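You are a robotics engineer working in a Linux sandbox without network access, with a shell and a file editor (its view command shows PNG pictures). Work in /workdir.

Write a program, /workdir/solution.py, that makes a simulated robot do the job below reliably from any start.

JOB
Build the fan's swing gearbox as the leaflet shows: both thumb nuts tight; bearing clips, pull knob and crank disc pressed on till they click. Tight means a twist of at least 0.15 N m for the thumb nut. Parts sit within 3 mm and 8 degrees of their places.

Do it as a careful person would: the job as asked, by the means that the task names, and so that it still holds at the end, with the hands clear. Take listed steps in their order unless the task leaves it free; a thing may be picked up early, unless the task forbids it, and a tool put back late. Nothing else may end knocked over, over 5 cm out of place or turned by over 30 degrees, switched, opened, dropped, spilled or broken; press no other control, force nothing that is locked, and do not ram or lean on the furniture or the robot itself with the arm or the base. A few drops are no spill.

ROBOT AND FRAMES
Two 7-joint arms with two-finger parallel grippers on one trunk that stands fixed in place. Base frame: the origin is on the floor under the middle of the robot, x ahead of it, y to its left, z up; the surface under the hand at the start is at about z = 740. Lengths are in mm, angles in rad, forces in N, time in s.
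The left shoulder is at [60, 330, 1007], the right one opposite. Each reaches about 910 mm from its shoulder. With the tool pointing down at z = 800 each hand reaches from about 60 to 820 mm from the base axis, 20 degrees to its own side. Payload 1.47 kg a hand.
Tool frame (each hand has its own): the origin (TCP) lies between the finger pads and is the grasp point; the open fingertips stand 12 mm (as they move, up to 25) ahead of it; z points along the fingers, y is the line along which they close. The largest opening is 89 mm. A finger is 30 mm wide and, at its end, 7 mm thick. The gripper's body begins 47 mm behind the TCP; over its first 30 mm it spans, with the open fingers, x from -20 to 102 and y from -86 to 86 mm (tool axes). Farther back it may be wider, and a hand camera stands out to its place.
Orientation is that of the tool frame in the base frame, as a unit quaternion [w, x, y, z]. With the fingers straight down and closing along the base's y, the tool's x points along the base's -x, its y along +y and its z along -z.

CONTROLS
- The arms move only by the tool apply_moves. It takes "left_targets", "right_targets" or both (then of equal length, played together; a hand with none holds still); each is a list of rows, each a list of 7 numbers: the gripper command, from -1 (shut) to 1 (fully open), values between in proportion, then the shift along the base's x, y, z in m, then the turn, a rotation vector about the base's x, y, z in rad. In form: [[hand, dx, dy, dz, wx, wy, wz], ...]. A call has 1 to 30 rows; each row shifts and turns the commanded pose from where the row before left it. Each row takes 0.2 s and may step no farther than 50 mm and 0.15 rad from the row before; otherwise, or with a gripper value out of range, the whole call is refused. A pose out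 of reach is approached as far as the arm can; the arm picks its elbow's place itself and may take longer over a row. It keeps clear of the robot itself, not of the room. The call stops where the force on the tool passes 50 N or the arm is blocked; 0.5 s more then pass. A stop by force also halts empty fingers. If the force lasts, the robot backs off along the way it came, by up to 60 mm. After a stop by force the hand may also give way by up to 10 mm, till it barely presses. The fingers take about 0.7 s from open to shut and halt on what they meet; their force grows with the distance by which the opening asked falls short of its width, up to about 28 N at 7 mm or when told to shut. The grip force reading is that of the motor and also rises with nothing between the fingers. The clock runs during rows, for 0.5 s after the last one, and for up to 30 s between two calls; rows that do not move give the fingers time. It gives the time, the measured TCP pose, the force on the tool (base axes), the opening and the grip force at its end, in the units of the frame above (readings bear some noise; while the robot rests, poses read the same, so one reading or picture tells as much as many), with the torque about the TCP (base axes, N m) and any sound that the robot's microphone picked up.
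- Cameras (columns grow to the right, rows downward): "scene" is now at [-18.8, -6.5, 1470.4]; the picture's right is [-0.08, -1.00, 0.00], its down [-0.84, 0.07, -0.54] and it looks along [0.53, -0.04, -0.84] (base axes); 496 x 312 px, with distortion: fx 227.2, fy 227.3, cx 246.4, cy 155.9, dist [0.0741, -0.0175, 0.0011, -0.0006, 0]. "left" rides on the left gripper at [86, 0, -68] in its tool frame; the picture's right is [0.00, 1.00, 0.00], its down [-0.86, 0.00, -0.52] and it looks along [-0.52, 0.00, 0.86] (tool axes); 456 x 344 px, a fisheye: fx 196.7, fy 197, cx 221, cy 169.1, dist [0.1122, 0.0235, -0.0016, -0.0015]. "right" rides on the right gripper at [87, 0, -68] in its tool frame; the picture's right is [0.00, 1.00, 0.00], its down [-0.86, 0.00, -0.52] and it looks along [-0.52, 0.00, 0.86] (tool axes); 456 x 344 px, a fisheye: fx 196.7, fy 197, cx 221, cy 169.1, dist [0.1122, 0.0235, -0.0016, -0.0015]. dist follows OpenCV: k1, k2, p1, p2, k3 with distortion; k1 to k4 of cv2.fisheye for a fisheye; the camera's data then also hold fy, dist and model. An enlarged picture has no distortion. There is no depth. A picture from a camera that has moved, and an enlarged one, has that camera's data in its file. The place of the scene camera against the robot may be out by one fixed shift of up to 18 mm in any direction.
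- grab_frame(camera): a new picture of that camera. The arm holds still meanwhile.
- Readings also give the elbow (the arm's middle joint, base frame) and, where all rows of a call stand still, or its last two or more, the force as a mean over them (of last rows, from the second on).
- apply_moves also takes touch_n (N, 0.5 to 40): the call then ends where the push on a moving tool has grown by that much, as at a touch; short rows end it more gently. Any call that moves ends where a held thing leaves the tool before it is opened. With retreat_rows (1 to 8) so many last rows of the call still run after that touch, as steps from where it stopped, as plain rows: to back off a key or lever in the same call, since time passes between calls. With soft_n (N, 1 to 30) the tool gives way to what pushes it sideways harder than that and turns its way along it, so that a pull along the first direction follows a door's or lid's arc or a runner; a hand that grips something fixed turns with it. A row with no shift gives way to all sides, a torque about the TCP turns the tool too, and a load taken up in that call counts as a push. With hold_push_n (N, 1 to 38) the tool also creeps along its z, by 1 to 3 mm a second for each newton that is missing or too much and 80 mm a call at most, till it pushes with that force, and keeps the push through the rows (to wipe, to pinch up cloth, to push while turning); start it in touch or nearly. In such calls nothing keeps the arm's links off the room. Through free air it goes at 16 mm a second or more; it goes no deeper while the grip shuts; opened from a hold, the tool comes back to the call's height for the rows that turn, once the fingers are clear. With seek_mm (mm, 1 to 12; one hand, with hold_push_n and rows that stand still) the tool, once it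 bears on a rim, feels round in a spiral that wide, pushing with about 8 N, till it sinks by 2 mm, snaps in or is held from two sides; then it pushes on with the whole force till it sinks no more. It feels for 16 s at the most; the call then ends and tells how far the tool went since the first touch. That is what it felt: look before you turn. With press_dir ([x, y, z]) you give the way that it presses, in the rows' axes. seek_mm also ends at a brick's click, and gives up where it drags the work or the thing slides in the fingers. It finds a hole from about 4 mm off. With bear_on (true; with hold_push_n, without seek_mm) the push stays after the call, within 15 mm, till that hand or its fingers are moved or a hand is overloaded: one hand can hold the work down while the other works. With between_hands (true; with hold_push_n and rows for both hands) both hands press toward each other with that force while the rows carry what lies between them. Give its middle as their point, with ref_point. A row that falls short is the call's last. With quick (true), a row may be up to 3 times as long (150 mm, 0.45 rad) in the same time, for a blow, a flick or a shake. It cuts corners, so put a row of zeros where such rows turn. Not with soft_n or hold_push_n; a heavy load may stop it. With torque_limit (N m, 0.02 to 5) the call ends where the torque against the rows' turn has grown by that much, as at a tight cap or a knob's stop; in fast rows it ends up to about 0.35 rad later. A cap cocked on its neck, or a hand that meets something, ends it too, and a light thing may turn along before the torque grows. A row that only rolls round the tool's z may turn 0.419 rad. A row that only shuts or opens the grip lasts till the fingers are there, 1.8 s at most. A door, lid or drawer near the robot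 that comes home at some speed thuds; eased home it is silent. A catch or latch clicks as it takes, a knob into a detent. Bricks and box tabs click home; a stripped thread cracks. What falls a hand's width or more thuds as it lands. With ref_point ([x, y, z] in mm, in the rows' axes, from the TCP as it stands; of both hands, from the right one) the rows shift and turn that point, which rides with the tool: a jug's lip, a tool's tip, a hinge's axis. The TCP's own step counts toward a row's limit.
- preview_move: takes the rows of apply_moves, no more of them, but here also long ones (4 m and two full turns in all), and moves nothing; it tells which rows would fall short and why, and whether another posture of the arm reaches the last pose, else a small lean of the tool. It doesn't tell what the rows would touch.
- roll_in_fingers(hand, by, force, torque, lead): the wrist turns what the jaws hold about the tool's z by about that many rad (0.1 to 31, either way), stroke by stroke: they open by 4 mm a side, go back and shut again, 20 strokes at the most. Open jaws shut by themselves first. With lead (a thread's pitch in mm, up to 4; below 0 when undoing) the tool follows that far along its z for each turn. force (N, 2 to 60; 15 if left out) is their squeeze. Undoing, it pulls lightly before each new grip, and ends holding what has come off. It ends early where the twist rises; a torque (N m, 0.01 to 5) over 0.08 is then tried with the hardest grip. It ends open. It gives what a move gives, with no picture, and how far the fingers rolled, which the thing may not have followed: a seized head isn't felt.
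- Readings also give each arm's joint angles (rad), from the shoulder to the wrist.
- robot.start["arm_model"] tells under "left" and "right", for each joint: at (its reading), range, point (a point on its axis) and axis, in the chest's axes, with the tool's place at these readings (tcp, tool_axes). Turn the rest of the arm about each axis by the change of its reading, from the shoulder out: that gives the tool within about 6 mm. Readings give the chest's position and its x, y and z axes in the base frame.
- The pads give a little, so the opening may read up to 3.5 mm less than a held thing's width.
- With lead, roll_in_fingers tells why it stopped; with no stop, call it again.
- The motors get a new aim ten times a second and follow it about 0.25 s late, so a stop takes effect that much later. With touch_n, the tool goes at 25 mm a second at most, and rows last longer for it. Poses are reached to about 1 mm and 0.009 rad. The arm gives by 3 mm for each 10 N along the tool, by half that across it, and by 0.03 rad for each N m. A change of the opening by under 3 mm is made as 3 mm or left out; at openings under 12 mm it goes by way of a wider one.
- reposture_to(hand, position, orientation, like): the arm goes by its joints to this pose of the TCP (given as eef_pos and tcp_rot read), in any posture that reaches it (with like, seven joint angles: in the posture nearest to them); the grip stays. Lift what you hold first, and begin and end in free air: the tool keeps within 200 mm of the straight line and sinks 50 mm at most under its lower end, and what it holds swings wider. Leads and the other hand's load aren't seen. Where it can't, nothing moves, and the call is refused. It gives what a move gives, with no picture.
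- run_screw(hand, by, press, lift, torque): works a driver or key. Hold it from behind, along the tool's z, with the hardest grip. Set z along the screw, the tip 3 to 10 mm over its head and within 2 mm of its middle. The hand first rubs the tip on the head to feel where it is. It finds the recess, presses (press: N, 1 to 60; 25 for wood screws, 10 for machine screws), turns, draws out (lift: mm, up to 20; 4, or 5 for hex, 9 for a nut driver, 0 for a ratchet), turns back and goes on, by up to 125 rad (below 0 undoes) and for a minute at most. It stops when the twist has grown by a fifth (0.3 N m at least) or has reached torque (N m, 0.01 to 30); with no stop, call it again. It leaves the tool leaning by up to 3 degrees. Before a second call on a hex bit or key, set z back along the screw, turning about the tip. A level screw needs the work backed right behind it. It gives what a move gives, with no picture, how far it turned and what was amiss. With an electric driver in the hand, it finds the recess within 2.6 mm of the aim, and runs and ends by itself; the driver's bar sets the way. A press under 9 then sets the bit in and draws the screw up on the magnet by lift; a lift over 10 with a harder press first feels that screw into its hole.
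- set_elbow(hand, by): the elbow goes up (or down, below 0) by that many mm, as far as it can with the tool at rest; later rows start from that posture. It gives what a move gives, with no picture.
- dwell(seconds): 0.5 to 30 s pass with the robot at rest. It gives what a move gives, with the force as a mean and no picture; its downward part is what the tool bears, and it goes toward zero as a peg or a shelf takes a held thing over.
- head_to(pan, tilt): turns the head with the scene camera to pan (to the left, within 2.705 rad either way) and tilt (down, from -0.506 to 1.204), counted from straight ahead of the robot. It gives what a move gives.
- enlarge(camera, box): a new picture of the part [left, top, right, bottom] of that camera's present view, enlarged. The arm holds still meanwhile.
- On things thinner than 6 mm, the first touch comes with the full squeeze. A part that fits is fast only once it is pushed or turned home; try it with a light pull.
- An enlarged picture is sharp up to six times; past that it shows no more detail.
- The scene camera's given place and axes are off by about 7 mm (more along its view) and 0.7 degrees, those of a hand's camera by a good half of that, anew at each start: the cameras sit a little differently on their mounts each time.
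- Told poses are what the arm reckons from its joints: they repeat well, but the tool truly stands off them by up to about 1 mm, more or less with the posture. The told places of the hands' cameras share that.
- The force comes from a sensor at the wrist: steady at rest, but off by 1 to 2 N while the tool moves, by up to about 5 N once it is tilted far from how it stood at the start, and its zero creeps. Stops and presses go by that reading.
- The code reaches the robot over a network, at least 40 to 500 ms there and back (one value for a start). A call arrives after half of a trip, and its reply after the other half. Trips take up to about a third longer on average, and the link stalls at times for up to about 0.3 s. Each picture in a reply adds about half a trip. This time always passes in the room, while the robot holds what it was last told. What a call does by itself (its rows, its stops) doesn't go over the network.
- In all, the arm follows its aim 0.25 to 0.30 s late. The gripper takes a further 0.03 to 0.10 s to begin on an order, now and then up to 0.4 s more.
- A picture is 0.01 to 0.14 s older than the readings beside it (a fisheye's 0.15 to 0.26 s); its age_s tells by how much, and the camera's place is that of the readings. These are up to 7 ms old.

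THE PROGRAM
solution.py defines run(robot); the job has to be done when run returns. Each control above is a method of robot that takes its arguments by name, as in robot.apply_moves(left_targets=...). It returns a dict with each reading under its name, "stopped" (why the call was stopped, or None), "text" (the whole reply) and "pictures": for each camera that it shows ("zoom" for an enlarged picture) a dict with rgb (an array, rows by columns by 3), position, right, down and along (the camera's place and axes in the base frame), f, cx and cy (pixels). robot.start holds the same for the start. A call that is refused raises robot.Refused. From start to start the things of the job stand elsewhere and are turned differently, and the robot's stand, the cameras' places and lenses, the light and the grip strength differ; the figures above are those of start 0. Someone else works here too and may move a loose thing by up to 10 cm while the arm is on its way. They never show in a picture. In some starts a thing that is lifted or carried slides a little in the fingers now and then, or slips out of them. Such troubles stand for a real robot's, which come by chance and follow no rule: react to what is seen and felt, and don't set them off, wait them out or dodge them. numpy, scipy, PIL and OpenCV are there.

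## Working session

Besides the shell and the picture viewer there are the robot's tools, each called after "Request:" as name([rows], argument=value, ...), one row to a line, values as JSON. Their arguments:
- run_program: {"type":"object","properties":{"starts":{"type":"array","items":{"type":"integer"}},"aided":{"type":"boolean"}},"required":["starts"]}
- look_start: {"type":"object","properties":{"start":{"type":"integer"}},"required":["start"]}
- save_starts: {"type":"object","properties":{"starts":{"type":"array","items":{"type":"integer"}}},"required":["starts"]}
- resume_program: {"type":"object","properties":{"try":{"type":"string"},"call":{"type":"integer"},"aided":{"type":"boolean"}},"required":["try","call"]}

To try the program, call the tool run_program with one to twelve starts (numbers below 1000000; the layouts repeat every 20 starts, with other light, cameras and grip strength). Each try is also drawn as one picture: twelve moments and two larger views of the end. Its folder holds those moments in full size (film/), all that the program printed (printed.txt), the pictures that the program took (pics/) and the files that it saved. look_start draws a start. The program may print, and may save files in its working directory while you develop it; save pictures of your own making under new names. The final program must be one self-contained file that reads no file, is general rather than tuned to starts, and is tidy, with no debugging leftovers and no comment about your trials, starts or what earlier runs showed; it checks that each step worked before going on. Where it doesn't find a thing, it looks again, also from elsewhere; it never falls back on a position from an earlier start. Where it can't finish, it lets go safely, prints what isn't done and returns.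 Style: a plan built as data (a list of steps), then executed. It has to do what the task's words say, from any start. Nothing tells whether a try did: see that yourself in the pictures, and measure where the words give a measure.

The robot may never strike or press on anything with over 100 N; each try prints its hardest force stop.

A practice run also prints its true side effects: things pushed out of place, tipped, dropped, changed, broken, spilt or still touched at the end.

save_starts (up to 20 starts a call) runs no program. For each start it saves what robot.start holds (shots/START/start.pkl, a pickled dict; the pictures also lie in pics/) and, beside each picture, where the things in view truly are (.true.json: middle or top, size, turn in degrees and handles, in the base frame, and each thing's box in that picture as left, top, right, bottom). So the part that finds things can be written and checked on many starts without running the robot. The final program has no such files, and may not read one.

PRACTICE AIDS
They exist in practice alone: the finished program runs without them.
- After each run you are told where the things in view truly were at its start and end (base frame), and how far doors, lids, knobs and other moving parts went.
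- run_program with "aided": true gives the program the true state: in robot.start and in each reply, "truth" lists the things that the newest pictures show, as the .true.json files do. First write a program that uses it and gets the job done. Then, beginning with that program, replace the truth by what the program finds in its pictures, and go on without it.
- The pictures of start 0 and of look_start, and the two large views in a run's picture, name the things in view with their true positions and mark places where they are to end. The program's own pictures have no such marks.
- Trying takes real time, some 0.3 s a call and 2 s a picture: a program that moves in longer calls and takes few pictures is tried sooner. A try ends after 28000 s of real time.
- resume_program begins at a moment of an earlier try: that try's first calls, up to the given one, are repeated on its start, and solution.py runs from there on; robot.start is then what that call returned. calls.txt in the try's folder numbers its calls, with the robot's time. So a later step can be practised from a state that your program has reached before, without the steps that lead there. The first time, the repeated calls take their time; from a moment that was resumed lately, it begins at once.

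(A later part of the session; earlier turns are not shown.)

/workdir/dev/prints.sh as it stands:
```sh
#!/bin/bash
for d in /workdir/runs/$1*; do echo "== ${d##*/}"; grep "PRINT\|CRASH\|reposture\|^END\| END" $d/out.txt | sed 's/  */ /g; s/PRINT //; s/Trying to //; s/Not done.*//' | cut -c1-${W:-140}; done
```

Request:
run_program(starts=[240,241,242,243,244,245,246,247,248,249,250,251], aided=true)

```text
start 240: the program ran to its end; ended at 1258 s after 489 calls; force stops 0; side effects: none; picture: runs/037_start240/film.png
truly, at the start (base frame, mm): steel worm middle [498.0, 210.0, 753.0], turned -137.0 degrees; long steel axle middle [562.0, 209.0, 775.0], turned -90.0 degrees; long steel axle middle [562.0, 165.0, 775.0], turned -90.0 degrees; white worm wheel middle [298.0, -33.0, 756.0], turned 173.0 degrees; yellow double gear middle [418.0, 13.0, 760.0], turned 26.0 degrees; gear spacer middle [418.0, 80.0, 756.0], turned -167.0 degrees; large red gear middle [352.0, -195.0, 757.0], turned -90.0 degrees; clutch sleeve middle [271.0, 23.0, 749.0], turned -90.0 degrees; gear cover middle [464.0, -275.0, 761.0], turned -8.0 degrees; bearing clip middle [412.0, -119.0, 752.0], turned -126.0 degrees; bearing clip middle [513.0, 323.0, 752.0], turned -143.0 degrees; thumb nut middle [640.0, -142.0, 746.0], turned -89.0 degrees; thumb nut middle [552.0, -36.0, 754.0], turned 124.0 degrees; pull knob middle [324.0, -102.0, 758.0], turned -137.0 degrees; crank disc middle [571.0, -134.0, 757.0], turned -93.0 degrees; purple plug middle [543.0, 441.0, 746.0], turned 90.0 degrees
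truly, at the end (base frame, mm): steel worm middle [488.0, -4.0, 762.0], turned -90.0 degrees; long steel axle middle [562.0, 209.0, 775.0], turned -90.0 degrees; long steel axle middle [562.0, 165.0, 775.0], turned -90.0 degrees; white worm wheel middle [298.0, -33.0, 756.0], turned 173.0 degrees; yellow double gear middle [418.0, 13.0, 760.0], turned 26.0 degrees; gear spacer middle [418.0, 80.0, 756.0], turned -167.0 degrees; large red gear middle [352.0, -195.0, 757.0], turned -90.0 degrees; clutch sleeve middle [271.0, 23.0, 749.0], turned -90.0 degrees; gear cover middle [464.0, -275.0, 761.0], turned -8.0 degrees; bearing clip middle [412.0, -119.0, 752.0], turned -126.0 degrees; bearing clip middle [513.0, 323.0, 752.0], turned -143.0 degrees; thumb nut middle [640.0, -142.0, 746.0], turned -89.0 degrees; thumb nut middle [552.0, -36.0, 754.0], turned 124.0 degrees; pull knob middle [325.0, -103.0, 758.0], turned -48.0 degrees; crank disc middle [571.0, -134.0, 757.0], turned -93.0 degrees; white plug middle [543.0, 525.0, 746.0], turned 90.0 degrees

start 241: the program ran to its end; ended at 2002 s after 874 calls; force stops 0; side effects: none; picture: runs/037_start241/film.png
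truly, at the start (base frame, mm): steel worm middle [446.0, 81.0, 753.0], turned -109.0 degrees; long steel axle middle [612.0, 309.0, 775.0], turned -90.0 degrees; long steel axle middle [612.0, 265.0, 775.0], turned -90.0 degrees; white worm wheel middle [632.0, 32.0, 756.0], turned 45.0 degrees; yellow double gear middle [692.0, 166.0, 752.0], turned -18.0 degrees; gear spacer middle [432.0, 423.0, 756.0], turned -83.0 degrees; large red gear middle [402.0, -95.0, 757.0], turned -90.0 degrees; clutch sleeve middle [313.0, 16.0, 747.0], turned -85.0 degrees; gear cover middle [587.0, -175.0, 761.0], turned -90.0 degrees; bearing clip middle [668.0, 309.0, 752.0], turned 151.0 degrees; bearing clip middle [352.0, 201.0, 752.0], turned -146.0 degrees; thumb nut middle [644.0, -146.0, 754.0], turned 168.0 degrees; thumb nut middle [320.0, -289.0, 750.0], turned 69.0 degrees; pull knob middle [456.0, -211.0, 758.0], turned -102.0 degrees; crank disc middle [514.0, -98.0, 757.0], turned 89.0 degrees; gear case middle [537.0, 50.0, 774.0], turned -90.0 degrees
truly, at the end (base frame, mm): steel worm middle [536.0, 96.0, 762.0], turned 91.0 degrees; white worm wheel middle [632.0, 32.0, 756.0], turned 45.0 degrees; yellow double gear middle [692.0, 166.0, 752.0], turned -18.0 degrees; gear spacer middle [432.0, 423.0, 756.0], turned -83.0 degrees; large red gear middle [402.0, -95.0, 757.0], turned -90.0 degrees; clutch sleeve middle [313.0, 16.0, 747.0], turned -85.0 degrees; gear cover middle [587.0, -175.0, 761.0], turned -90.0 degrees; bearing clip middle [555.0, 96.0, 768.0], turned -89.0 degrees; thumb nut middle [644.0, -146.0, 754.0], turned 168.0 degrees; thumb nut middle [319.0, -289.0, 749.0], turned 69.0 degrees; pull knob middle [459.0, -212.0, 758.0],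 turned -13.0 degrees; crank disc middle [514.0, -98.0, 757.0], turned 89.0 degrees; purple plug middle [593.0, 541.0, 746.0], turned 90.0 degrees; red plug middle [593.0, 583.0, 746.0], turned 90.0 degrees; white plug middle [593.0, 625.0, 746.0], turned 90.0 degrees; purple lead middle [712.0, 540.0, 743.0]

start 242: the program ran to its end; ended at 1858 s after 916 calls; force stops 0; side effects: none; picture: runs/037_start242/film.png
truly, at the start (base frame, mm): steel worm middle [694.0, 261.0, 745.0], turned -5.0 degrees; long steel axle middle [612.0, 209.0, 775.0], turned -90.0 degrees; long steel axle middle [612.0, 165.0, 775.0], turned -90.0 degrees; white worm wheel middle [410.0, -7.0, 756.0], turned -66.0 degrees; yellow double gear middle [567.0, 135.0, 760.0], turned 158.0 degrees; gear spacer middle [648.0, 88.0, 756.0], turned 60.0 degrees; large red gear middle [402.0, -195.0, 757.0], turned -90.0 degrees; clutch sleeve middle [505.0, -356.0, 752.0], turned 93.0 degrees; gear cover middle [610.0, -355.0, 761.0], turned 171.0 degrees; bearing clip middle [412.0, 222.0, 752.0], turned -107.0 degrees; bearing clip middle [515.0, 216.0, 752.0], turned -55.0 degrees; thumb nut middle [510.0, -246.0, 754.0], turned -46.0 degrees; thumb nut middle [440.0, -350.0, 754.0], turned -7.0 degrees; pull knob middle [378.0, -65.0, 758.0], turned 64.0 degrees; crank disc middle [600.0, -156.0, 757.0], turned -80.0 degrees; gear case middle [537.0, -50.0, 774.0], turned -90.0 degrees
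truly, at the end (base frame, mm): steel worm middle [539.0, -3.0, 762.0], turned 90.0 degrees; long steel axle middle [538.0, -76.0, 777.0], turned -83.0 degrees; white worm wheel middle [526.0, -40.0, 769.0], turned 160.0 degrees; yellow double gear middle [567.0, 135.0, 760.0], turned 158.0 degrees; gear spacer middle [648.0, 88.0, 756.0], turned 60.0 degrees; large red gear middle [402.0, -195.0, 757.0], turned -90.0 degrees; clutch sleeve middle [505.0, -356.0, 752.0], turned 93.0 degrees; gear cover middle [610.0, -355.0, 761.0], turned 171.0 degrees; bearing clip middle [520.0, -4.0, 768.0], turned -91.0 degrees; bearing clip middle [558.0, -4.0, 768.0], turned -90.0 degrees; thumb nut middle [510.0, -246.0, 754.0], turned -46.0 degrees; thumb nut middle [440.0, -350.0, 754.0], turned -7.0 degrees; pull knob middle [377.0, -64.0, 758.0], turned 154.0 degrees; crank disc middle [600.0, -156.0, 757.0], turned -80.0 degrees; white plug middle [593.0, 525.0, 746.0], turned 90.0 degrees; red plug middle [593.0, 483.0, 746.0], turned 90.0 degrees

start 243: the program ran to its end; ended at 1808 s after 889 calls; force stops 0; side effects: none; picture: runs/037_start243/film.png
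truly, at the start (base frame, mm): steel worm middle [468.0, 38.0, 753.0], turned -139.0 degrees; long steel axle middle [662.0, 259.0, 775.0], turned -90.0 degrees; short brass axle middle [662.0, 171.0, 765.0], turned -90.0 degrees; long steel axle middle [662.0, 215.0, 775.0], turned -90.0 degrees; white worm wheel middle [715.0, 29.0, 756.0], turned 140.0 degrees; yellow double gear middle [514.0, -100.0, 760.0], turned 36.0 degrees; gear spacer middle [614.0, 375.0, 756.0], turned -88.0 degrees; large red gear middle [452.0, -145.0, 757.0], turned -90.0 degrees; clutch sleeve middle [683.0, -36.0, 752.0], turned -146.0 degrees; gear cover middle [609.0, -305.0, 761.0], turned -98.0 degrees; bearing clip middle [414.0, 244.0, 752.0], turned 16.0 degrees; bearing clip middle [554.0, 338.0, 752.0], turned 74.0 degrees; thumb nut middle [515.0, -373.0, 754.0], turned 131.0 degrees; thumb nut middle [390.0, -326.0, 754.0], turned -156.0 degrees; pull knob middle [518.0, -42.0, 758.0], turned 75.0 degrees; crank disc middle [403.0, -103.0, 757.0], turned 3.0 degrees
truly, at the end (base frame, mm): steel worm middle [588.0, 47.0, 762.0], turned 90.0 degrees; long steel axle middle [587.0, 27.0, 777.0], turned -86.0 degrees; long steel axle middle [587.0, -24.0, 777.0], turned 37.0 degrees; white worm wheel middle [599.0, 29.0, 771.0], turned 168.0 degrees; yellow double gear middle [514.0, -100.0, 760.0], turned 36.0 degrees; gear spacer middle [614.0, 375.0, 756.0], turned -88.0 degrees; large red gear middle [452.0, -145.0, 757.0], turned -90.0 degrees; clutch sleeve middle [683.0, -36.0, 752.0], turned -146.0 degrees; gear cover middle [609.0, -305.0, 761.0], turned -98.0 degrees; bearing clip middle [606.0, 48.0, 768.0], turned 90.0 degrees; bearing clip middle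 [568.0, 48.0, 768.0], turned 90.0 degrees; thumb nut middle [515.0, -373.0, 754.0], turned 131.0 degrees; thumb nut middle [390.0, -326.0, 754.0], turned -156.0 degrees; pull knob middle [520.0, -42.0, 758.0], turned -15.0 degrees; crank disc middle [403.0, -103.0, 757.0], turned 3.0 degrees; white plug middle [643.0, 575.0, 746.0], turned 90.0 degrees

start 244: the program ran to its end; ended at 3786 s after 1685 calls; force stops 0; side effects: none; picture: runs/037_start244/film.png
truly, at the start (base frame, mm): steel worm middle [660.0, 331.0, 753.0], turned 58.0 degrees; long steel axle middle [612.0, 259.0, 775.0], turned -90.0 degrees; long steel axle middle [612.0, 215.0, 775.0], turned -90.0 degrees; white worm wheel middle [312.0, 233.0, 752.0], turned -6.0 degrees; yellow double gear middle [428.0, -32.0, 760.0], turned -84.0 degrees; gear spacer middle [367.0, 328.0, 756.0], turned 147.0 degrees; large red gear middle [402.0, -145.0, 757.0], turned -90.0 degrees; clutch sleeve middle [671.0, -125.0, 752.0], turned -87.0 degrees; gear cover middle [561.0, -321.0, 761.0], turned 84.0 degrees; bearing clip middle [592.0, 325.0, 752.0], turned 149.0 degrees; bearing clip middle [362.0, 147.0, 752.0], turned -84.0 degrees; thumb nut middle [609.0, -12.0, 754.0], turned -139.0 degrees; thumb nut middle [338.0, -124.0, 754.0], turned 28.0 degrees; pull knob middle [673.0, -84.0, 758.0], turned -57.0 degrees; crank disc middle [486.0, -334.0, 757.0], turned -155.0 degrees; blue work board middle [502.0, 0.0, 750.0], turned -90.0 degrees
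truly, at the end (base frame, mm): steel worm middle [539.0, 44.0, 762.0], turned 89.0 degrees; long steel axle middle [537.0, -29.0, 777.0], turned -15.0 degrees; long steel axle middle [538.0, 22.0, 777.0], turned 97.0 degrees; white worm wheel middle [538.0, 22.0, 766.0], turned 159.0 degrees; yellow double gear middle [538.0, -1.0, 770.0], turned 132.0 degrees; gear spacer middle [537.0, -29.0, 766.0], turned -73.0 degrees; large red gear middle [537.0, -28.0, 779.0], turned 114.0 degrees; clutch sleeve middle [539.0, 22.0, 779.0], turned 61.0 degrees; gear cover middle [538.0, -4.0, 776.0], turned -91.0 degrees; bearing clip middle [520.0, 44.0, 768.0], turned 89.0 degrees; bearing clip middle [558.0, 43.0, 768.0], turned -91.0 degrees; thumb nut middle [539.0, 68.0, 795.0], turned 166.0 degrees; thumb nut middle [536.0, -74.0, 795.0], turned 60.0 degrees; pull knob middle [538.0, 22.0, 804.0], turned 41.0 degrees; crank disc middle [537.0, -29.0, 798.0], turned -92.0 degrees; white plug middle [593.0, 575.0, 746.0], turned 90.0 degrees

start 245: the program ran to its end; ended at 3031 s after 1375 calls; force stops 0; side effects: none; picture: runs/037_start245/film.png
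truly, at the start (base frame, mm): steel worm middle [556.0, -49.0, 753.0], turned 106.0 degrees; long steel axle middle [512.0, 259.0, 775.0], turned -90.0 degrees; long steel axle middle [512.0, 215.0, 775.0], turned -90.0 degrees; white worm wheel middle [406.0, -160.0, 756.0], turned -163.0 degrees; yellow double gear middle [293.0, 48.0, 760.0], turned 162.0 degrees; gear spacer middle [553.0, 165.0, 756.0], turned 36.0 degrees; large red gear middle [302.0, -145.0, 757.0], turned -90.0 degrees; clutch sleeve middle [386.0, 113.0, 752.0], turned 77.0 degrees; gear cover middle [284.0, -69.0, 761.0], turned 9.0 degrees; bearing clip middle [287.0, 278.0, 752.0], turned -117.0 degrees; bearing clip middle [280.0, 346.0, 752.0], turned -126.0 degrees; thumb nut middle [560.0, -214.0, 754.0], turned 166.0 degrees; thumb nut middle [545.0, -121.0, 754.0], turned -16.0 degrees; pull knob middle [499.0, -7.0, 758.0], turned 168.0 degrees; crank disc middle [427.0, -246.0, 757.0], turned -172.0 degrees; gear case middle [437.0, 0.0, 774.0], turned -90.0 degrees
truly, at the end (base frame, mm): steel worm middle [435.0, 43.0, 762.0], turned 91.0 degrees; long steel axle middle [436.0, -29.0, 777.0], turned 88.0 degrees; long steel axle middle [435.0, 22.0, 777.0], turned 79.0 degrees; white worm wheel middle [435.0, 22.0, 766.0], turned -61.0 degrees; yellow double gear middle [435.0, -2.0, 770.0], turned -161.0 degrees; gear spacer middle [436.0, -29.0, 766.0], turned -57.0 degrees; large red gear middle [436.0, -28.0, 779.0], turned 113.0 degrees; clutch sleeve middle [435.0, 22.0, 779.0], turned -69.0 degrees; gear cover middle [435.0, -4.0, 776.0], turned -90.0 degrees; bearing clip middle [454.0, 43.0, 768.0], turned -89.0 degrees; bearing clip middle [416.0, 43.0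, 768.0], turned 91.0 degrees; thumb nut middle [436.0, -75.0, 795.0], turned 126.0 degrees; thumb nut middle [434.0, 67.0, 795.0], turned 93.0 degrees; pull knob middle [436.0, 1.0, 798.0], turned -42.0 degrees; crank disc middle [427.0, -246.0, 757.0], turned -172.0 degrees; white plug middle [493.0, 575.0, 746.0], turned 90.0 degrees

start 246: the program ran to its end; ended at 3728 s after 1617 calls; force stops 0; side effects: none; picture: runs/037_start246/film.png
truly, at the start (base frame, mm): steel worm middle [476.0, -22.0, 753.0], turned 128.0 degrees; long steel axle middle [662.0, 309.0, 775.0], turned -90.0 degrees; long steel axle middle [662.0, 265.0, 775.0], turned -90.0 degrees; white worm wheel middle [642.0, 403.0, 756.0], turned 34.0 degrees; yellow double gear middle [482.0, 407.0, 760.0], turned -173.0 degrees; gear spacer middle [496.0, 283.0, 756.0], turned 144.0 degrees; large red gear middle [452.0, -95.0, 757.0], turned -90.0 degrees; clutch sleeve middle [408.0, 10.0, 752.0], turned 138.0 degrees; gear cover middle [645.0, -223.0, 761.0], turned 165.0 degrees; bearing clip middle [401.0, -24.0, 752.0], turned -65.0 degrees; bearing clip middle [378.0, 216.0, 752.0], turned -170.0 degrees; thumb nut middle [516.0, -86.0, 754.0], turned -79.0 degrees; thumb nut middle [529.0, -318.0, 754.0], turned -39.0 degrees; pull knob middle [623.0, -68.0, 758.0], turned -35.0 degrees; crank disc middle [666.0, -11.0, 757.0], turned -61.0 degrees; blue work board middle [552.0, 50.0, 750.0], turned -90.0 degrees
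truly, at the end (base frame, mm): steel worm middle [587.0, 96.0, 762.0], turned -91.0 degrees; long steel axle middle [586.0, 24.0, 777.0], turned 126.0 degrees; long steel axle middle [587.0, 75.0, 777.0], turned 106.0 degrees; white worm wheel middle [587.0, 75.0, 766.0], turned -175.0 degrees; yellow double gear middle [586.0, 51.0, 770.0], turned -136.0 degrees; gear spacer middle [585.0, 24.0, 766.0], turned 19.0 degrees; large red gear middle [585.0, 24.0, 779.0], turned 93.0 degrees; clutch sleeve middle [587.0, 75.0, 779.0], turned 68.0 degrees; gear cover middle [587.0, 49.0, 776.0], turned -91.0 degrees; bearing clip middle [568.0, 97.0, 768.0], turned 88.0 degrees; bearing clip middle [606.0, 96.0, 768.0], turned -91.0 degrees; thumb nut middle [588.0, 121.0, 795.0], turned 130.0 degrees; thumb nut middle [584.0, -21.0, 795.0], turned -51.0 degrees; pull knob middle [597.0, 74.0, 803.0], turned -28.0 degrees; crank disc middle [666.0, -11.0, 757.0], turned -61.0 degrees; purple plug middle [643.0, 541.0, 746.0], turned 90.0 degrees

start 247: the program ran to its end; ended at 1871 s after 673 calls; force stops 0; side effects: none; picture: runs/037_start247/film.png
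truly, at the start (base frame, mm): steel worm middle [714.0, -4.0, 753.0], turned -176.0 degrees; long steel axle middle [712.0, 309.0, 775.0], turned -90.0 degrees; long steel axle middle [712.0, 265.0, 775.0], turned -90.0 degrees; white worm wheel middle [413.0, 43.0, 753.0], turned -164.0 degrees; yellow double gear middle [431.0, 227.0, 760.0], turned 103.0 degrees; gear spacer middle [701.0, 176.0, 756.0], turned 54.0 degrees; large red gear middle [502.0, -95.0, 757.0], turned -90.0 degrees; clutch sleeve middle [728.0, -46.0, 752.0], turned -91.0 degrees; gear cover middle [626.0, -263.0, 761.0], turned 77.0 degrees; bearing clip middle [501.0, 148.0, 752.0], turned -117.0 degrees; bearing clip middle [498.0, 66.0, 752.0], turned -61.0 degrees; thumb nut middle [473.0, -234.0, 754.0], turned 118.0 degrees; thumb nut middle [759.0, -87.0, 754.0], turned -34.0 degrees; pull knob middle [424.0, -166.0, 758.0], turned -146.0 degrees; crank disc middle [538.0, -337.0, 757.0], turned -53.0 degrees; blue work board middle [602.0, 50.0, 750.0], turned -90.0 degrees
truly, at the end (base frame, mm): steel worm middle [639.0, 97.0, 762.0], turned -90.0 degrees; long steel axle middle [638.0, 24.0, 777.0], turned -105.0 degrees; short brass axle middle [638.0, 52.0, 767.0], turned 170.0 degrees; long steel axle middle [638.0, 76.0, 777.0], turned -87.0 degrees; white worm wheel middle [638.0, 76.0, 766.0], turned -75.0 degrees; yellow double gear middle [639.0, 52.0, 770.0], turned -123.0 degrees; gear spacer middle [638.0, 24.0, 766.0], turned 145.0 degrees; large red gear middle [638.0, 24.0, 779.0], turned -120.0 degrees; clutch sleeve middle [601.0, 56.0, 755.0], turned -55.0 degrees; gear cover middle [626.0, -263.0, 761.0], turned 77.0 degrees; bearing clip middle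 [657.0, 97.0, 768.0], turned 90.0 degrees; bearing clip middle [619.0, 97.0, 768.0], turned 90.0 degrees; thumb nut middle [473.0, -234.0, 754.0], turned 118.0 degrees; pull knob middle [425.0, -168.0, 758.0], turned -73.0 degrees; crank disc middle [538.0, -337.0, 757.0], turned -53.0 degrees; purple plug middle [693.0, 541.0, 746.0], turned 90.0 degrees

start 248: the program ran to its end; ended at 1390 s after 647 calls; force stops 0; side effects: none; picture: runs/037_start248/film.png
truly, at the start (base frame, mm): steel worm middle [551.0, 1.0, 753.0], turned -87.0 degrees; long steel axle middle [512.0, 259.0, 775.0], turned -90.0 degrees; long steel axle middle [512.0, 215.0, 775.0], turned -90.0 degrees; white worm wheel middle [349.0, 272.0, 756.0], turned -99.0 degrees; yellow double gear middle [258.0, 36.0, 760.0], turned -136.0 degrees; gear spacer middle [573.0, 137.0, 756.0], turned -37.0 degrees; large red gear middle [302.0, -145.0, 757.0], turned -90.0 degrees; clutch sleeve middle [319.0, -55.0, 752.0], turned 57.0 degrees; gear cover middle [356.0, -302.0, 761.0], turned 8.0 degrees; bearing clip middle [454.0, 376.0, 752.0], turned -10.0 degrees; bearing clip middle [542.0, 92.0, 752.0], turned -78.0 degrees; thumb nut middle [568.0, -205.0, 754.0], turned 65.0 degrees; thumb nut middle [458.0, 113.0, 754.0], turned 34.0 degrees; pull knob middle [267.0, -213.0, 758.0], turned -108.0 degrees; crank disc middle [223.0, -263.0, 756.0], turned 128.0 degrees; gear case middle [437.0, 0.0, 774.0], turned -90.0 degrees
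truly, at the end (base frame, mm): steel worm middle [438.0, 47.0, 762.0], turned 90.0 degrees; long steel axle middle [438.0, -24.0, 777.0], turned 0.0 degrees; short brass axle middle [437.0, 2.0, 767.0], turned 97.0 degrees; long steel axle middle [437.0, 26.0, 777.0], turned 90.0 degrees; white worm wheel middle [437.0, 26.0, 766.0], turned 127.0 degrees; yellow double gear middle [437.0, 2.0, 770.0], turned -151.0 degrees; gear spacer middle [438.0, -25.0, 766.0], turned 50.0 degrees; large red gear middle [438.0, -24.0, 779.0], turned 19.0 degrees; clutch sleeve middle [417.0, 14.0, 761.0], turned 97.0 degrees; gear cover middle [356.0, -302.0, 761.0], turned 8.0 degrees; bearing clip middle [418.0, 47.0, 768.0], turned 90.0 degrees; bearing clip middle [456.0, 47.0, 768.0], turned 90.0 degrees; thumb nut middle [568.0, -205.0, 754.0], turned 65.0 degrees; thumb nut middle [458.0, 113.0, 754.0], turned 34.0 degrees; pull knob middle [269.0, -214.0, 758.0], turned -20.0 degrees; crank disc middle [222.0, -263.0, 756.0], turned 128.0 degrees

start 249: the program ran to its end; ended at 2717 s after 1309 calls; force stops 0; side effects: none; picture: runs/037_start249/film.png
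truly, at the start (base frame, mm): steel worm middle [390.0, 151.0, 753.0], turned -151.0 degrees; long steel axle middle [662.0, 209.0, 775.0], turned -90.0 degrees; long steel axle middle [662.0, 165.0, 775.0], turned -90.0 degrees; white worm wheel middle [380.0, -126.0, 756.0], turned 91.0 degrees; yellow double gear middle [458.0, 315.0, 760.0], turned 52.0 degrees; gear spacer middle [363.0, 211.0, 748.0], turned -110.0 degrees; large red gear middle [452.0, -195.0, 757.0], turned -90.0 degrees; gear cover middle [717.0, -32.0, 761.0], turned 89.0 degrees; bearing clip middle [544.0, 334.0, 752.0], turned -160.0 degrees; bearing clip middle [406.0, 225.0, 752.0], turned -66.0 degrees; thumb nut middle [526.0, -395.0, 754.0], turned -45.0 degrees; thumb nut middle [585.0, -176.0, 754.0], turned 66.0 degrees; pull knob middle [444.0, -400.0, 758.0], turned -12.0 degrees; crank disc middle [499.0, -107.0, 757.0], turned 35.0 degrees; blue work board middle [552.0, -50.0, 750.0], turned -90.0 degrees; gear case middle [587.0, -50.0, 774.0], turned -90.0 degrees
truly, at the end (base frame, mm): steel worm middle [587.0, -4.0, 762.0], turned 90.0 degrees; long steel axle middle [587.0, -76.0, 777.0], turned 124.0 degrees; white worm wheel middle [588.0, -25.0, 766.0], turned 28.0 degrees; yellow double gear middle [588.0, -49.0, 770.0], turned -143.0 degrees; gear spacer middle [587.0, -76.0, 766.0], turned -23.0 degrees; large red gear middle [587.0, -76.0, 779.0], turned 106.0 degrees; gear cover middle [472.0, 8.0, 761.0], turned 0.0 degrees; bearing clip middle [569.0, -4.0, 768.0], turned 90.0 degrees; bearing clip middle [607.0, -4.0, 768.0], turned -90.0 degrees; thumb nut middle [526.0, -395.0, 754.0], turned -45.0 degrees; thumb nut middle [585.0, -176.0,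 754.0], turned 66.0 degrees; pull knob middle [445.0, -399.0, 758.0], turned 77.0 degrees; crank disc middle [499.0, -107.0, 757.0], turned 35.0 degrees; white plug middle [643.0, 525.0, 746.0], turned 90.0 degrees; red plug middle [643.0, 483.0, 746.0], turned 90.0 degrees; purple plug middle [643.0, 441.0, 746.0], turned 90.0 degrees

start 250: the program ran to its end; ended at 2322 s after 1126 calls; force stops 0; side effects: none; picture: runs/037_start250/film.png
truly, at the start (base frame, mm): steel worm middle [337.0, 48.0, 753.0], turned -90.0 degrees; long steel axle middle [612.0, 259.0, 775.0], turned -90.0 degrees; long steel axle middle [612.0, 215.0, 775.0], turned -90.0 degrees; white worm wheel middle [662.0, 128.0, 756.0], turned 10.0 degrees; yellow double gear middle [622.0, 8.0, 760.0], turned -170.0 degrees; gear spacer middle [478.0, 291.0, 756.0], turned -64.0 degrees; large red gear middle [402.0, -145.0, 757.0], turned -90.0 degrees; clutch sleeve middle [482.0, -119.0, 752.0], turned -98.0 degrees; gear cover middle [529.0, -346.0, 761.0], turned -14.0 degrees; bearing clip middle [474.0, -75.0, 752.0], turned 135.0 degrees; bearing clip middle [531.0, 189.0, 752.0], turned 5.0 degrees; thumb nut middle [593.0, 130.0, 754.0], turned 0.0 degrees; thumb nut middle [425.0, -97.0, 754.0], turned -145.0 degrees; pull knob middle [610.0, -80.0, 758.0], turned -84.0 degrees; crank disc middle [360.0, -328.0, 757.0], turned -86.0 degrees; blue work board middle [502.0, 0.0, 750.0], turned -90.0 degrees
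truly, at the end (base frame, mm): steel worm middle [539.0, 46.0, 762.0], turned 88.0 degrees; long steel axle middle [536.0, -26.0, 777.0], turned 42.0 degrees; long steel axle middle [537.0, 25.0, 777.0], turned -77.0 degrees; white worm wheel middle [537.0, 25.0, 766.0], turned -170.0 degrees; yellow double gear middle [537.0, 2.0, 770.0], turned -170.0 degrees; gear spacer middle [536.0, -25.0, 766.0], turned 67.0 degrees; large red gear middle [536.0, -26.0, 779.0], turned -123.0 degrees; clutch sleeve middle [537.0, 25.0, 779.0], turned 65.0 degrees; gear cover middle [536.0, 0.0, 776.0], turned 88.0 degrees; bearing clip middle [519.0, 47.0, 768.0], turned 88.0 degrees; bearing clip middle [557.0, 46.0, 768.0], turned 88.0 degrees; thumb nut middle [539.0, 71.0, 795.0], turned -129.0 degrees; thumb nut middle [534.0, -71.0, 795.0], turned -123.0 degrees; pull knob middle [540.0, 44.0, 798.0], turned -172.0 degrees; crank disc middle [360.0, -328.0, 757.0], turned -86.0 degrees; white plug middle [593.0, 575.0, 746.0], turned 90.0 degrees

start 251: the program ran to its end; ended at 1512 s after 734 calls; force stops 0; side effects: gb lid is still touched; picture: runs/037_start251/film.png
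truly, at the start (base frame, mm): steel worm middle [286.0, 251.0, 753.0], turned -95.0 degrees; long steel axle middle [512.0, 259.0, 775.0], turned -90.0 degrees; long steel axle middle [512.0, 215.0, 775.0], turned -90.0 degrees; white worm wheel middle [252.0, 342.0, 756.0], turned 98.0 degrees; yellow double gear middle [561.0, 312.0, 760.0], turned -165.0 degrees; gear spacer middle [306.0, 186.0, 756.0], turned 23.0 degrees; large red gear middle [302.0, -145.0, 757.0], turned -90.0 degrees; clutch sleeve middle [379.0, 84.0, 752.0], turned 151.0 degrees; gear cover middle [525.0, -211.0, 761.0], turned -77.0 degrees; bearing clip middle [264.0, 113.0, 752.0], turned 106.0 degrees; bearing clip middle [499.0, 81.0, 752.0], turned 6.0 degrees; thumb nut middle [331.0, -3.0, 754.0], turned 119.0 degrees; thumb nut middle [317.0, 79.0, 754.0], turned -27.0 degrees; pull knob middle [293.0, -93.0, 758.0], turned 144.0 degrees; crank disc middle [229.0, 3.0, 757.0], turned -125.0 degrees; gear case middle [437.0, 0.0, 774.0], turned -90.0 degrees
truly, at the end (base frame, mm): steel worm middle [437.0, 46.0, 762.0], turned -90.0 degrees; white worm wheel middle [436.0, 24.0, 766.0], turned -141.0 degrees; yellow double gear middle [437.0, 1.0, 770.0], turned 15.0 degrees; gear spacer middle [437.0, -26.0, 766.0], turned -152.0 degrees; large red gear middle [437.0, -25.0, 779.0], turned 48.0 degrees; clutch sleeve middle [436.0, 24.0, 779.0], turned 53.0 degrees; gear cover middle [482.0, -301.0, 767.0], turned 150.0 degrees; bearing clip middle [417.0, 46.0, 768.0], turned 90.0 degrees; bearing clip middle [455.0, 46.0, 768.0], turned -90.0 degrees; thumb nut middle [331.0, -3.0, 754.0], turned 119.0 degrees; thumb nut middle [317.0, 79.0, 754.0], turned -27.0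 degrees; pull knob middle [294.0, -91.0, 758.0], turned 55.0 degrees; crank disc middle [229.0, 3.0, 757.0], turned -125.0 degrees; white plug middle [493.0, 575.0, 746.0], turned 90.0 degrees; red plug middle [493.0, 533.0, 746.0], turned 90.0 degrees; purple plug middle [493.0, 491.0, 746.0], turned 90.0 degrees
```

```bash
cd /workdir; cp -r src bak/src_037; W=120 dev/prints.sh 037
```

```text
== 037_start240
 499 c176 v64 lay the worm in its bearings: TEST DROP.
1250 c488 v188 Stopped: <lambda>() takes 3 positional arguments but 4 were given. 
1258 c489 v188 END real 2069 cpu 446
== 037_start241
 660 c258 v81 put on the first bearing clip: TEST DROP.
1017 c445 v121 put in the brass axle: TEST DROP.
1179 c527 v138 put in the first steel axle: TEST DROP.
1993 c871 v263 Stopped: <lambda>() takes 3 positional arguments but 4 were given. 
2002 c874 v263 END real 3016 cpu 482
== 037_start242
 695 c351 v107 put in the brass axle: TEST DROP.
 803 c414 v124 put in the first steel axle: TEST DROP.
1048 c540 v158 put on the worm wheel: TEST DROP.
1358 c677 v210 put on the worm wheel: the white worm wheel is not where it was.
1849 c913 v294 Stopped: <lambda>() takes 3 positional arguments but 4 were given. 
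1858 c916 v294 END real 2876 cpu 512
== 037_start243
 424 c175 v63 lay the worm in its bearings: the steel worm is not where it was.
 820 c417 v121 put in the first steel axle: TEST DROP.
 976 c518 v151 put on the worm wheel: TEST DROP.
1279 c645 v200 put on the worm wheel: the white worm wheel is not where it was.
1801 c888 v290 Stopped: <lambda>() takes 3 positional arguments but 4 were given. 
1808 c889 v290 END real 3039 cpu 571
== 037_start244
 949 c436 v122 put on the worm wheel: TEST DROP.
1250 c556 v170 put on the worm wheel: the white worm wheel is not where it was.
1694 c761 v235 put on the double gear: TEST DROP.
1810 c821 v250 put on the spacer: TEST DROP.
1988 c909 v271 put on the red gear: TEST DROP.
2108 c973 v286 put on the clutch sleeve: TEST DROP.
2232 c1036 v301 put on the cover: TEST DROP.
2702 c1238 v374 put on the first thumb nut: TEST DROP.
3501 c1544 v426 put on the pull knob: TEST DROP.
3656 c1626 v443 put on the crank disc: TEST DROP.
3786 c1685 v457 END real 5508 cpu 723
== 037_start245
 451 c177 v65 lay the worm in its bearings: the steel worm slipped from the fingers.
 541 c225 v79 put on the first bearing clip: the bearing clip slipped from the fingers.
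1206 c570 v157 put on the worm wheel: the white worm wheel is not where it was.
1322 c633 v172 put on the double gear: TEST DROP.
1423 c687 v187 put on the spacer: the gear spacer slipped from the fingers.
1584 c770 v208 put on the red gear: TEST DROP.
1716 c832 v223 put on the clutch sleeve: TEST DROP.
2031 c989 v272 put on the cover: TEST DROP.
2131 c1027 v283 put on the first thumb nut: TEST DROP.
2720 c1224 v323 put on the pull knob: TEST DROP.
3021 c1372 v379 Stopped: <lambda>() takes 3 positional arguments but 4 were given. 
3031 c1375 v379 END real 4296 cpu 514
== 037_start246
 481 c187 v64 lay the worm in its bearings: the steel worm slipped from the fingers.
1174 c545 v152 put on the spacer: TEST DROP.
1587 c745 v219 put on the red gear: TEST DROP.
1698 c801 v234 put on the clutch sleeve: TEST DROP.
1819 c859 v249 put on the cover: TEST DROP.
1868 c882 v253 reposture_to right aim [ 380. -280. 1060.] yaw 86 tilt -0 is [ 644.2 11. 1005.2] yaw 86 tilt 0 [-2.5 -1.0
1885 c891 v253 put on the cover: the right hand does not get to its goal.
1979 c923 v260 reposture_to right aim [ 380. -280. 1060.] yaw -94 tilt -0 is [ 643.8 11.1 1006.8] yaw -94 tilt 0 [ 0.47 
2000 c933 v260 put on the cover: the right hand does not get to its goal.
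2058 c961 v264 reposture_to left aim [ 380. 280. 1060.] yaw 90 tilt -0 is [ 650.6 33.5 1042.1] yaw 90 tilt 0 [ 0.41 0.94
2079 c971 v264 put on the cover: the left hand does not get to its goal.
2164 c1003 v270 reposture_to right aim [ 380. -280. 1060.] yaw 86 tilt -0 is [ 644. 11.5 1006. ] yaw 86 tilt -0 [ 0.47 1
2181 c1012 v270 put on the cover: the right hand does not get to its goal.
2273 c1043 v277 reposture_to right aim [ 380. -280. 1060.] yaw -94 tilt -0 is [ 642.8 11.4 1011.9] yaw -94 tilt 0 [ 0.48
2294 c1053 v277 put on the cover: the right hand does not get to its goal.
2350 c1080 v281 reposture_to left aim [ 380. 280. 1060.] yaw 91 tilt -0 is [ 649.5 32. 1039.8] yaw 91 tilt -0 [ 0.39 0.9
2372 c1090 v281 put on the cover: the left hand does not get to its goal.
2587 c1178 v298 put on the first thumb nut: TEST DROP.
3283 c1423 v338 put on the pull knob: TEST DROP.
3720 c1616 v414 Stopped: <lambda>() takes 3 positional arguments but 4 were given. 
3728 c1617 v414 END real 4964 cpu 568
== 037_start247
1387 c551 v155 put on the red gear: TEST DROP.
1525 c611 v170 put on the clutch sleeve: TEST DROP.
1552 c622 v173 put on the clutch sleeve: there is no way to grip the clutch sleeve.
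1611 c635 v178 put on the clutch sleeve: there is no way to grip the clutch sleeve.
1655 c642 v181 put on the clutch sleeve: there is no way to grip the clutch sleeve.
1699 c649 v184 put on the clutch sleeve: there is no way to grip the clutch sleeve.
1746 c658 v187 put on the clutch sleeve: there is no way to grip the clutch sleeve.
1791 c665 v190 put on the clutch sleeve: there is no way to grip the clutch sleeve.
1835 c672 v193 put on the clutch sleeve: there is no way to grip the clutch sleeve.
1835 c672 v193 Stopped: 8 attempts to put on the clutch sleeve failed. 
1871 c673 v193 END real 3161 cpu 610
== 037_start248
1096 c588 v164 put on the clutch sleeve: TEST DROP.
1108 c597 v167 put on the clutch sleeve: there is no way to grip the clutch sleeve.
1147 c604 v170 put on the clutch sleeve: there is no way to grip the clutch sleeve.
1191 c615 v173 put on the clutch sleeve: there is no way to grip the clutch sleeve.
1231 c622 v176 put on the clutch sleeve: there is no way to grip the clutch sleeve.
1270 c629 v179 put on the clutch sleeve: there is no way to grip the clutch sleeve.
1310 c636 v182 put on the clutch sleeve: there is no way to grip the clutch sleeve.
1350 c643 v185 put on the clutch sleeve: there is no way to grip the clutch sleeve.
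1350 c643 v185 Stopped: 8 attempts to put on the clutch sleeve failed. 
1390 c647 v185 END real 2971 cpu 633
== 037_start249
1372 c638 v185 put on the cover: TEST DROP.
1578 c733 v209 put on the cover: the gear cover is not where it was.
1914 c899 v250 put on the cover: the gear cover does not come to lie so that it can be fitted.
2217 c1054 v287 put on the cover: the gear cover does not come to lie so that it can be fitted.
2236 c1063 v290 put on the cover: the gear cover is not where it was.
2308 c1098 v300 put on the cover: the gear cover is not where it was.
2627 c1268 v339 put on the cover: the gear cover does not come to lie so that it can be fitted.
2708 c1306 v348 put on the cover: the gear cover is not where it was.
2708 c1306 v348 Stopped: 8 attempts to put on the cover failed. 
2717 c1309 v348 END real 3543 cpu 441
== 037_start250
1289 c690 v188 put on the first thumb nut: TEST DROP.
1951 c941 v234 put on the pull knob: TEST DROP.
2315 c1125 v302 Stopped: <lambda>() takes 3 positional arguments but 4 were given. 
2322 c1126 v302 END real 3648 cpu 407
== 037_start251
1229 c610 v169 put on the cover: something is in the way of the hand.
1252 c621 v170 make a fresh start: something is in the way of the hand.
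1268 c629 v172 put on the cover: something is in the way of the hand.
1286 c636 v173 make a fresh start: something is in the way of the hand.
1301 c644 v175 put on the cover: something is in the way of the hand.
1322 c653 v176 make a fresh start: something is in the way of the hand.
1336 c659 v178 put on the cover: something is in the way of the hand.
1360 c669 v179 make a fresh start: something is in the way of the hand.
1379 c678 v181 put on the cover: something is in the way of the hand.
1400 c687 v182 make a fresh start: something is in the way of the hand.
1413 c693 v184 put on the cover: something is in the way of the hand.
1431 c700 v185 make a fresh start: something is in the way of the hand.
1446 c708 v187 put on the cover: something is in the way of the hand.
1467 c717 v188 make a fresh start: something is in the way of the hand.
1483 c725 v190 put on the cover: something is in the way of the hand.
1483 c725 v190 Stopped: 8 attempts to put on the cover failed. 
1493 c728 v190 stand clear: something is in the way of the hand.
1505 c731 v190 stand clear: something is in the way of the hand.
1512 c734 v190 stand clear: something is in the way of the hand.
1512 c734 v190 END real 2436 cpu 272
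```

```bash
cd /workdir && ls && wc -l src/*.py
```

```text
__pycache__
bak
dev
pics
runs
shots
solution.py
src
start0
   120 src/a_base.py
    72 src/b_kin.py
   147 src/c_shape.py
   186 src/d_parts.py
   432 src/e_vision.py
   180 src/f_hand.py
   189 src/g_bench.py
   127 src/h_plan.py
   279 src/i_crew.py
   318 src/j_fit.py
    51 src/y_plan.py
    22 src/z_run.py
  2123 total
```

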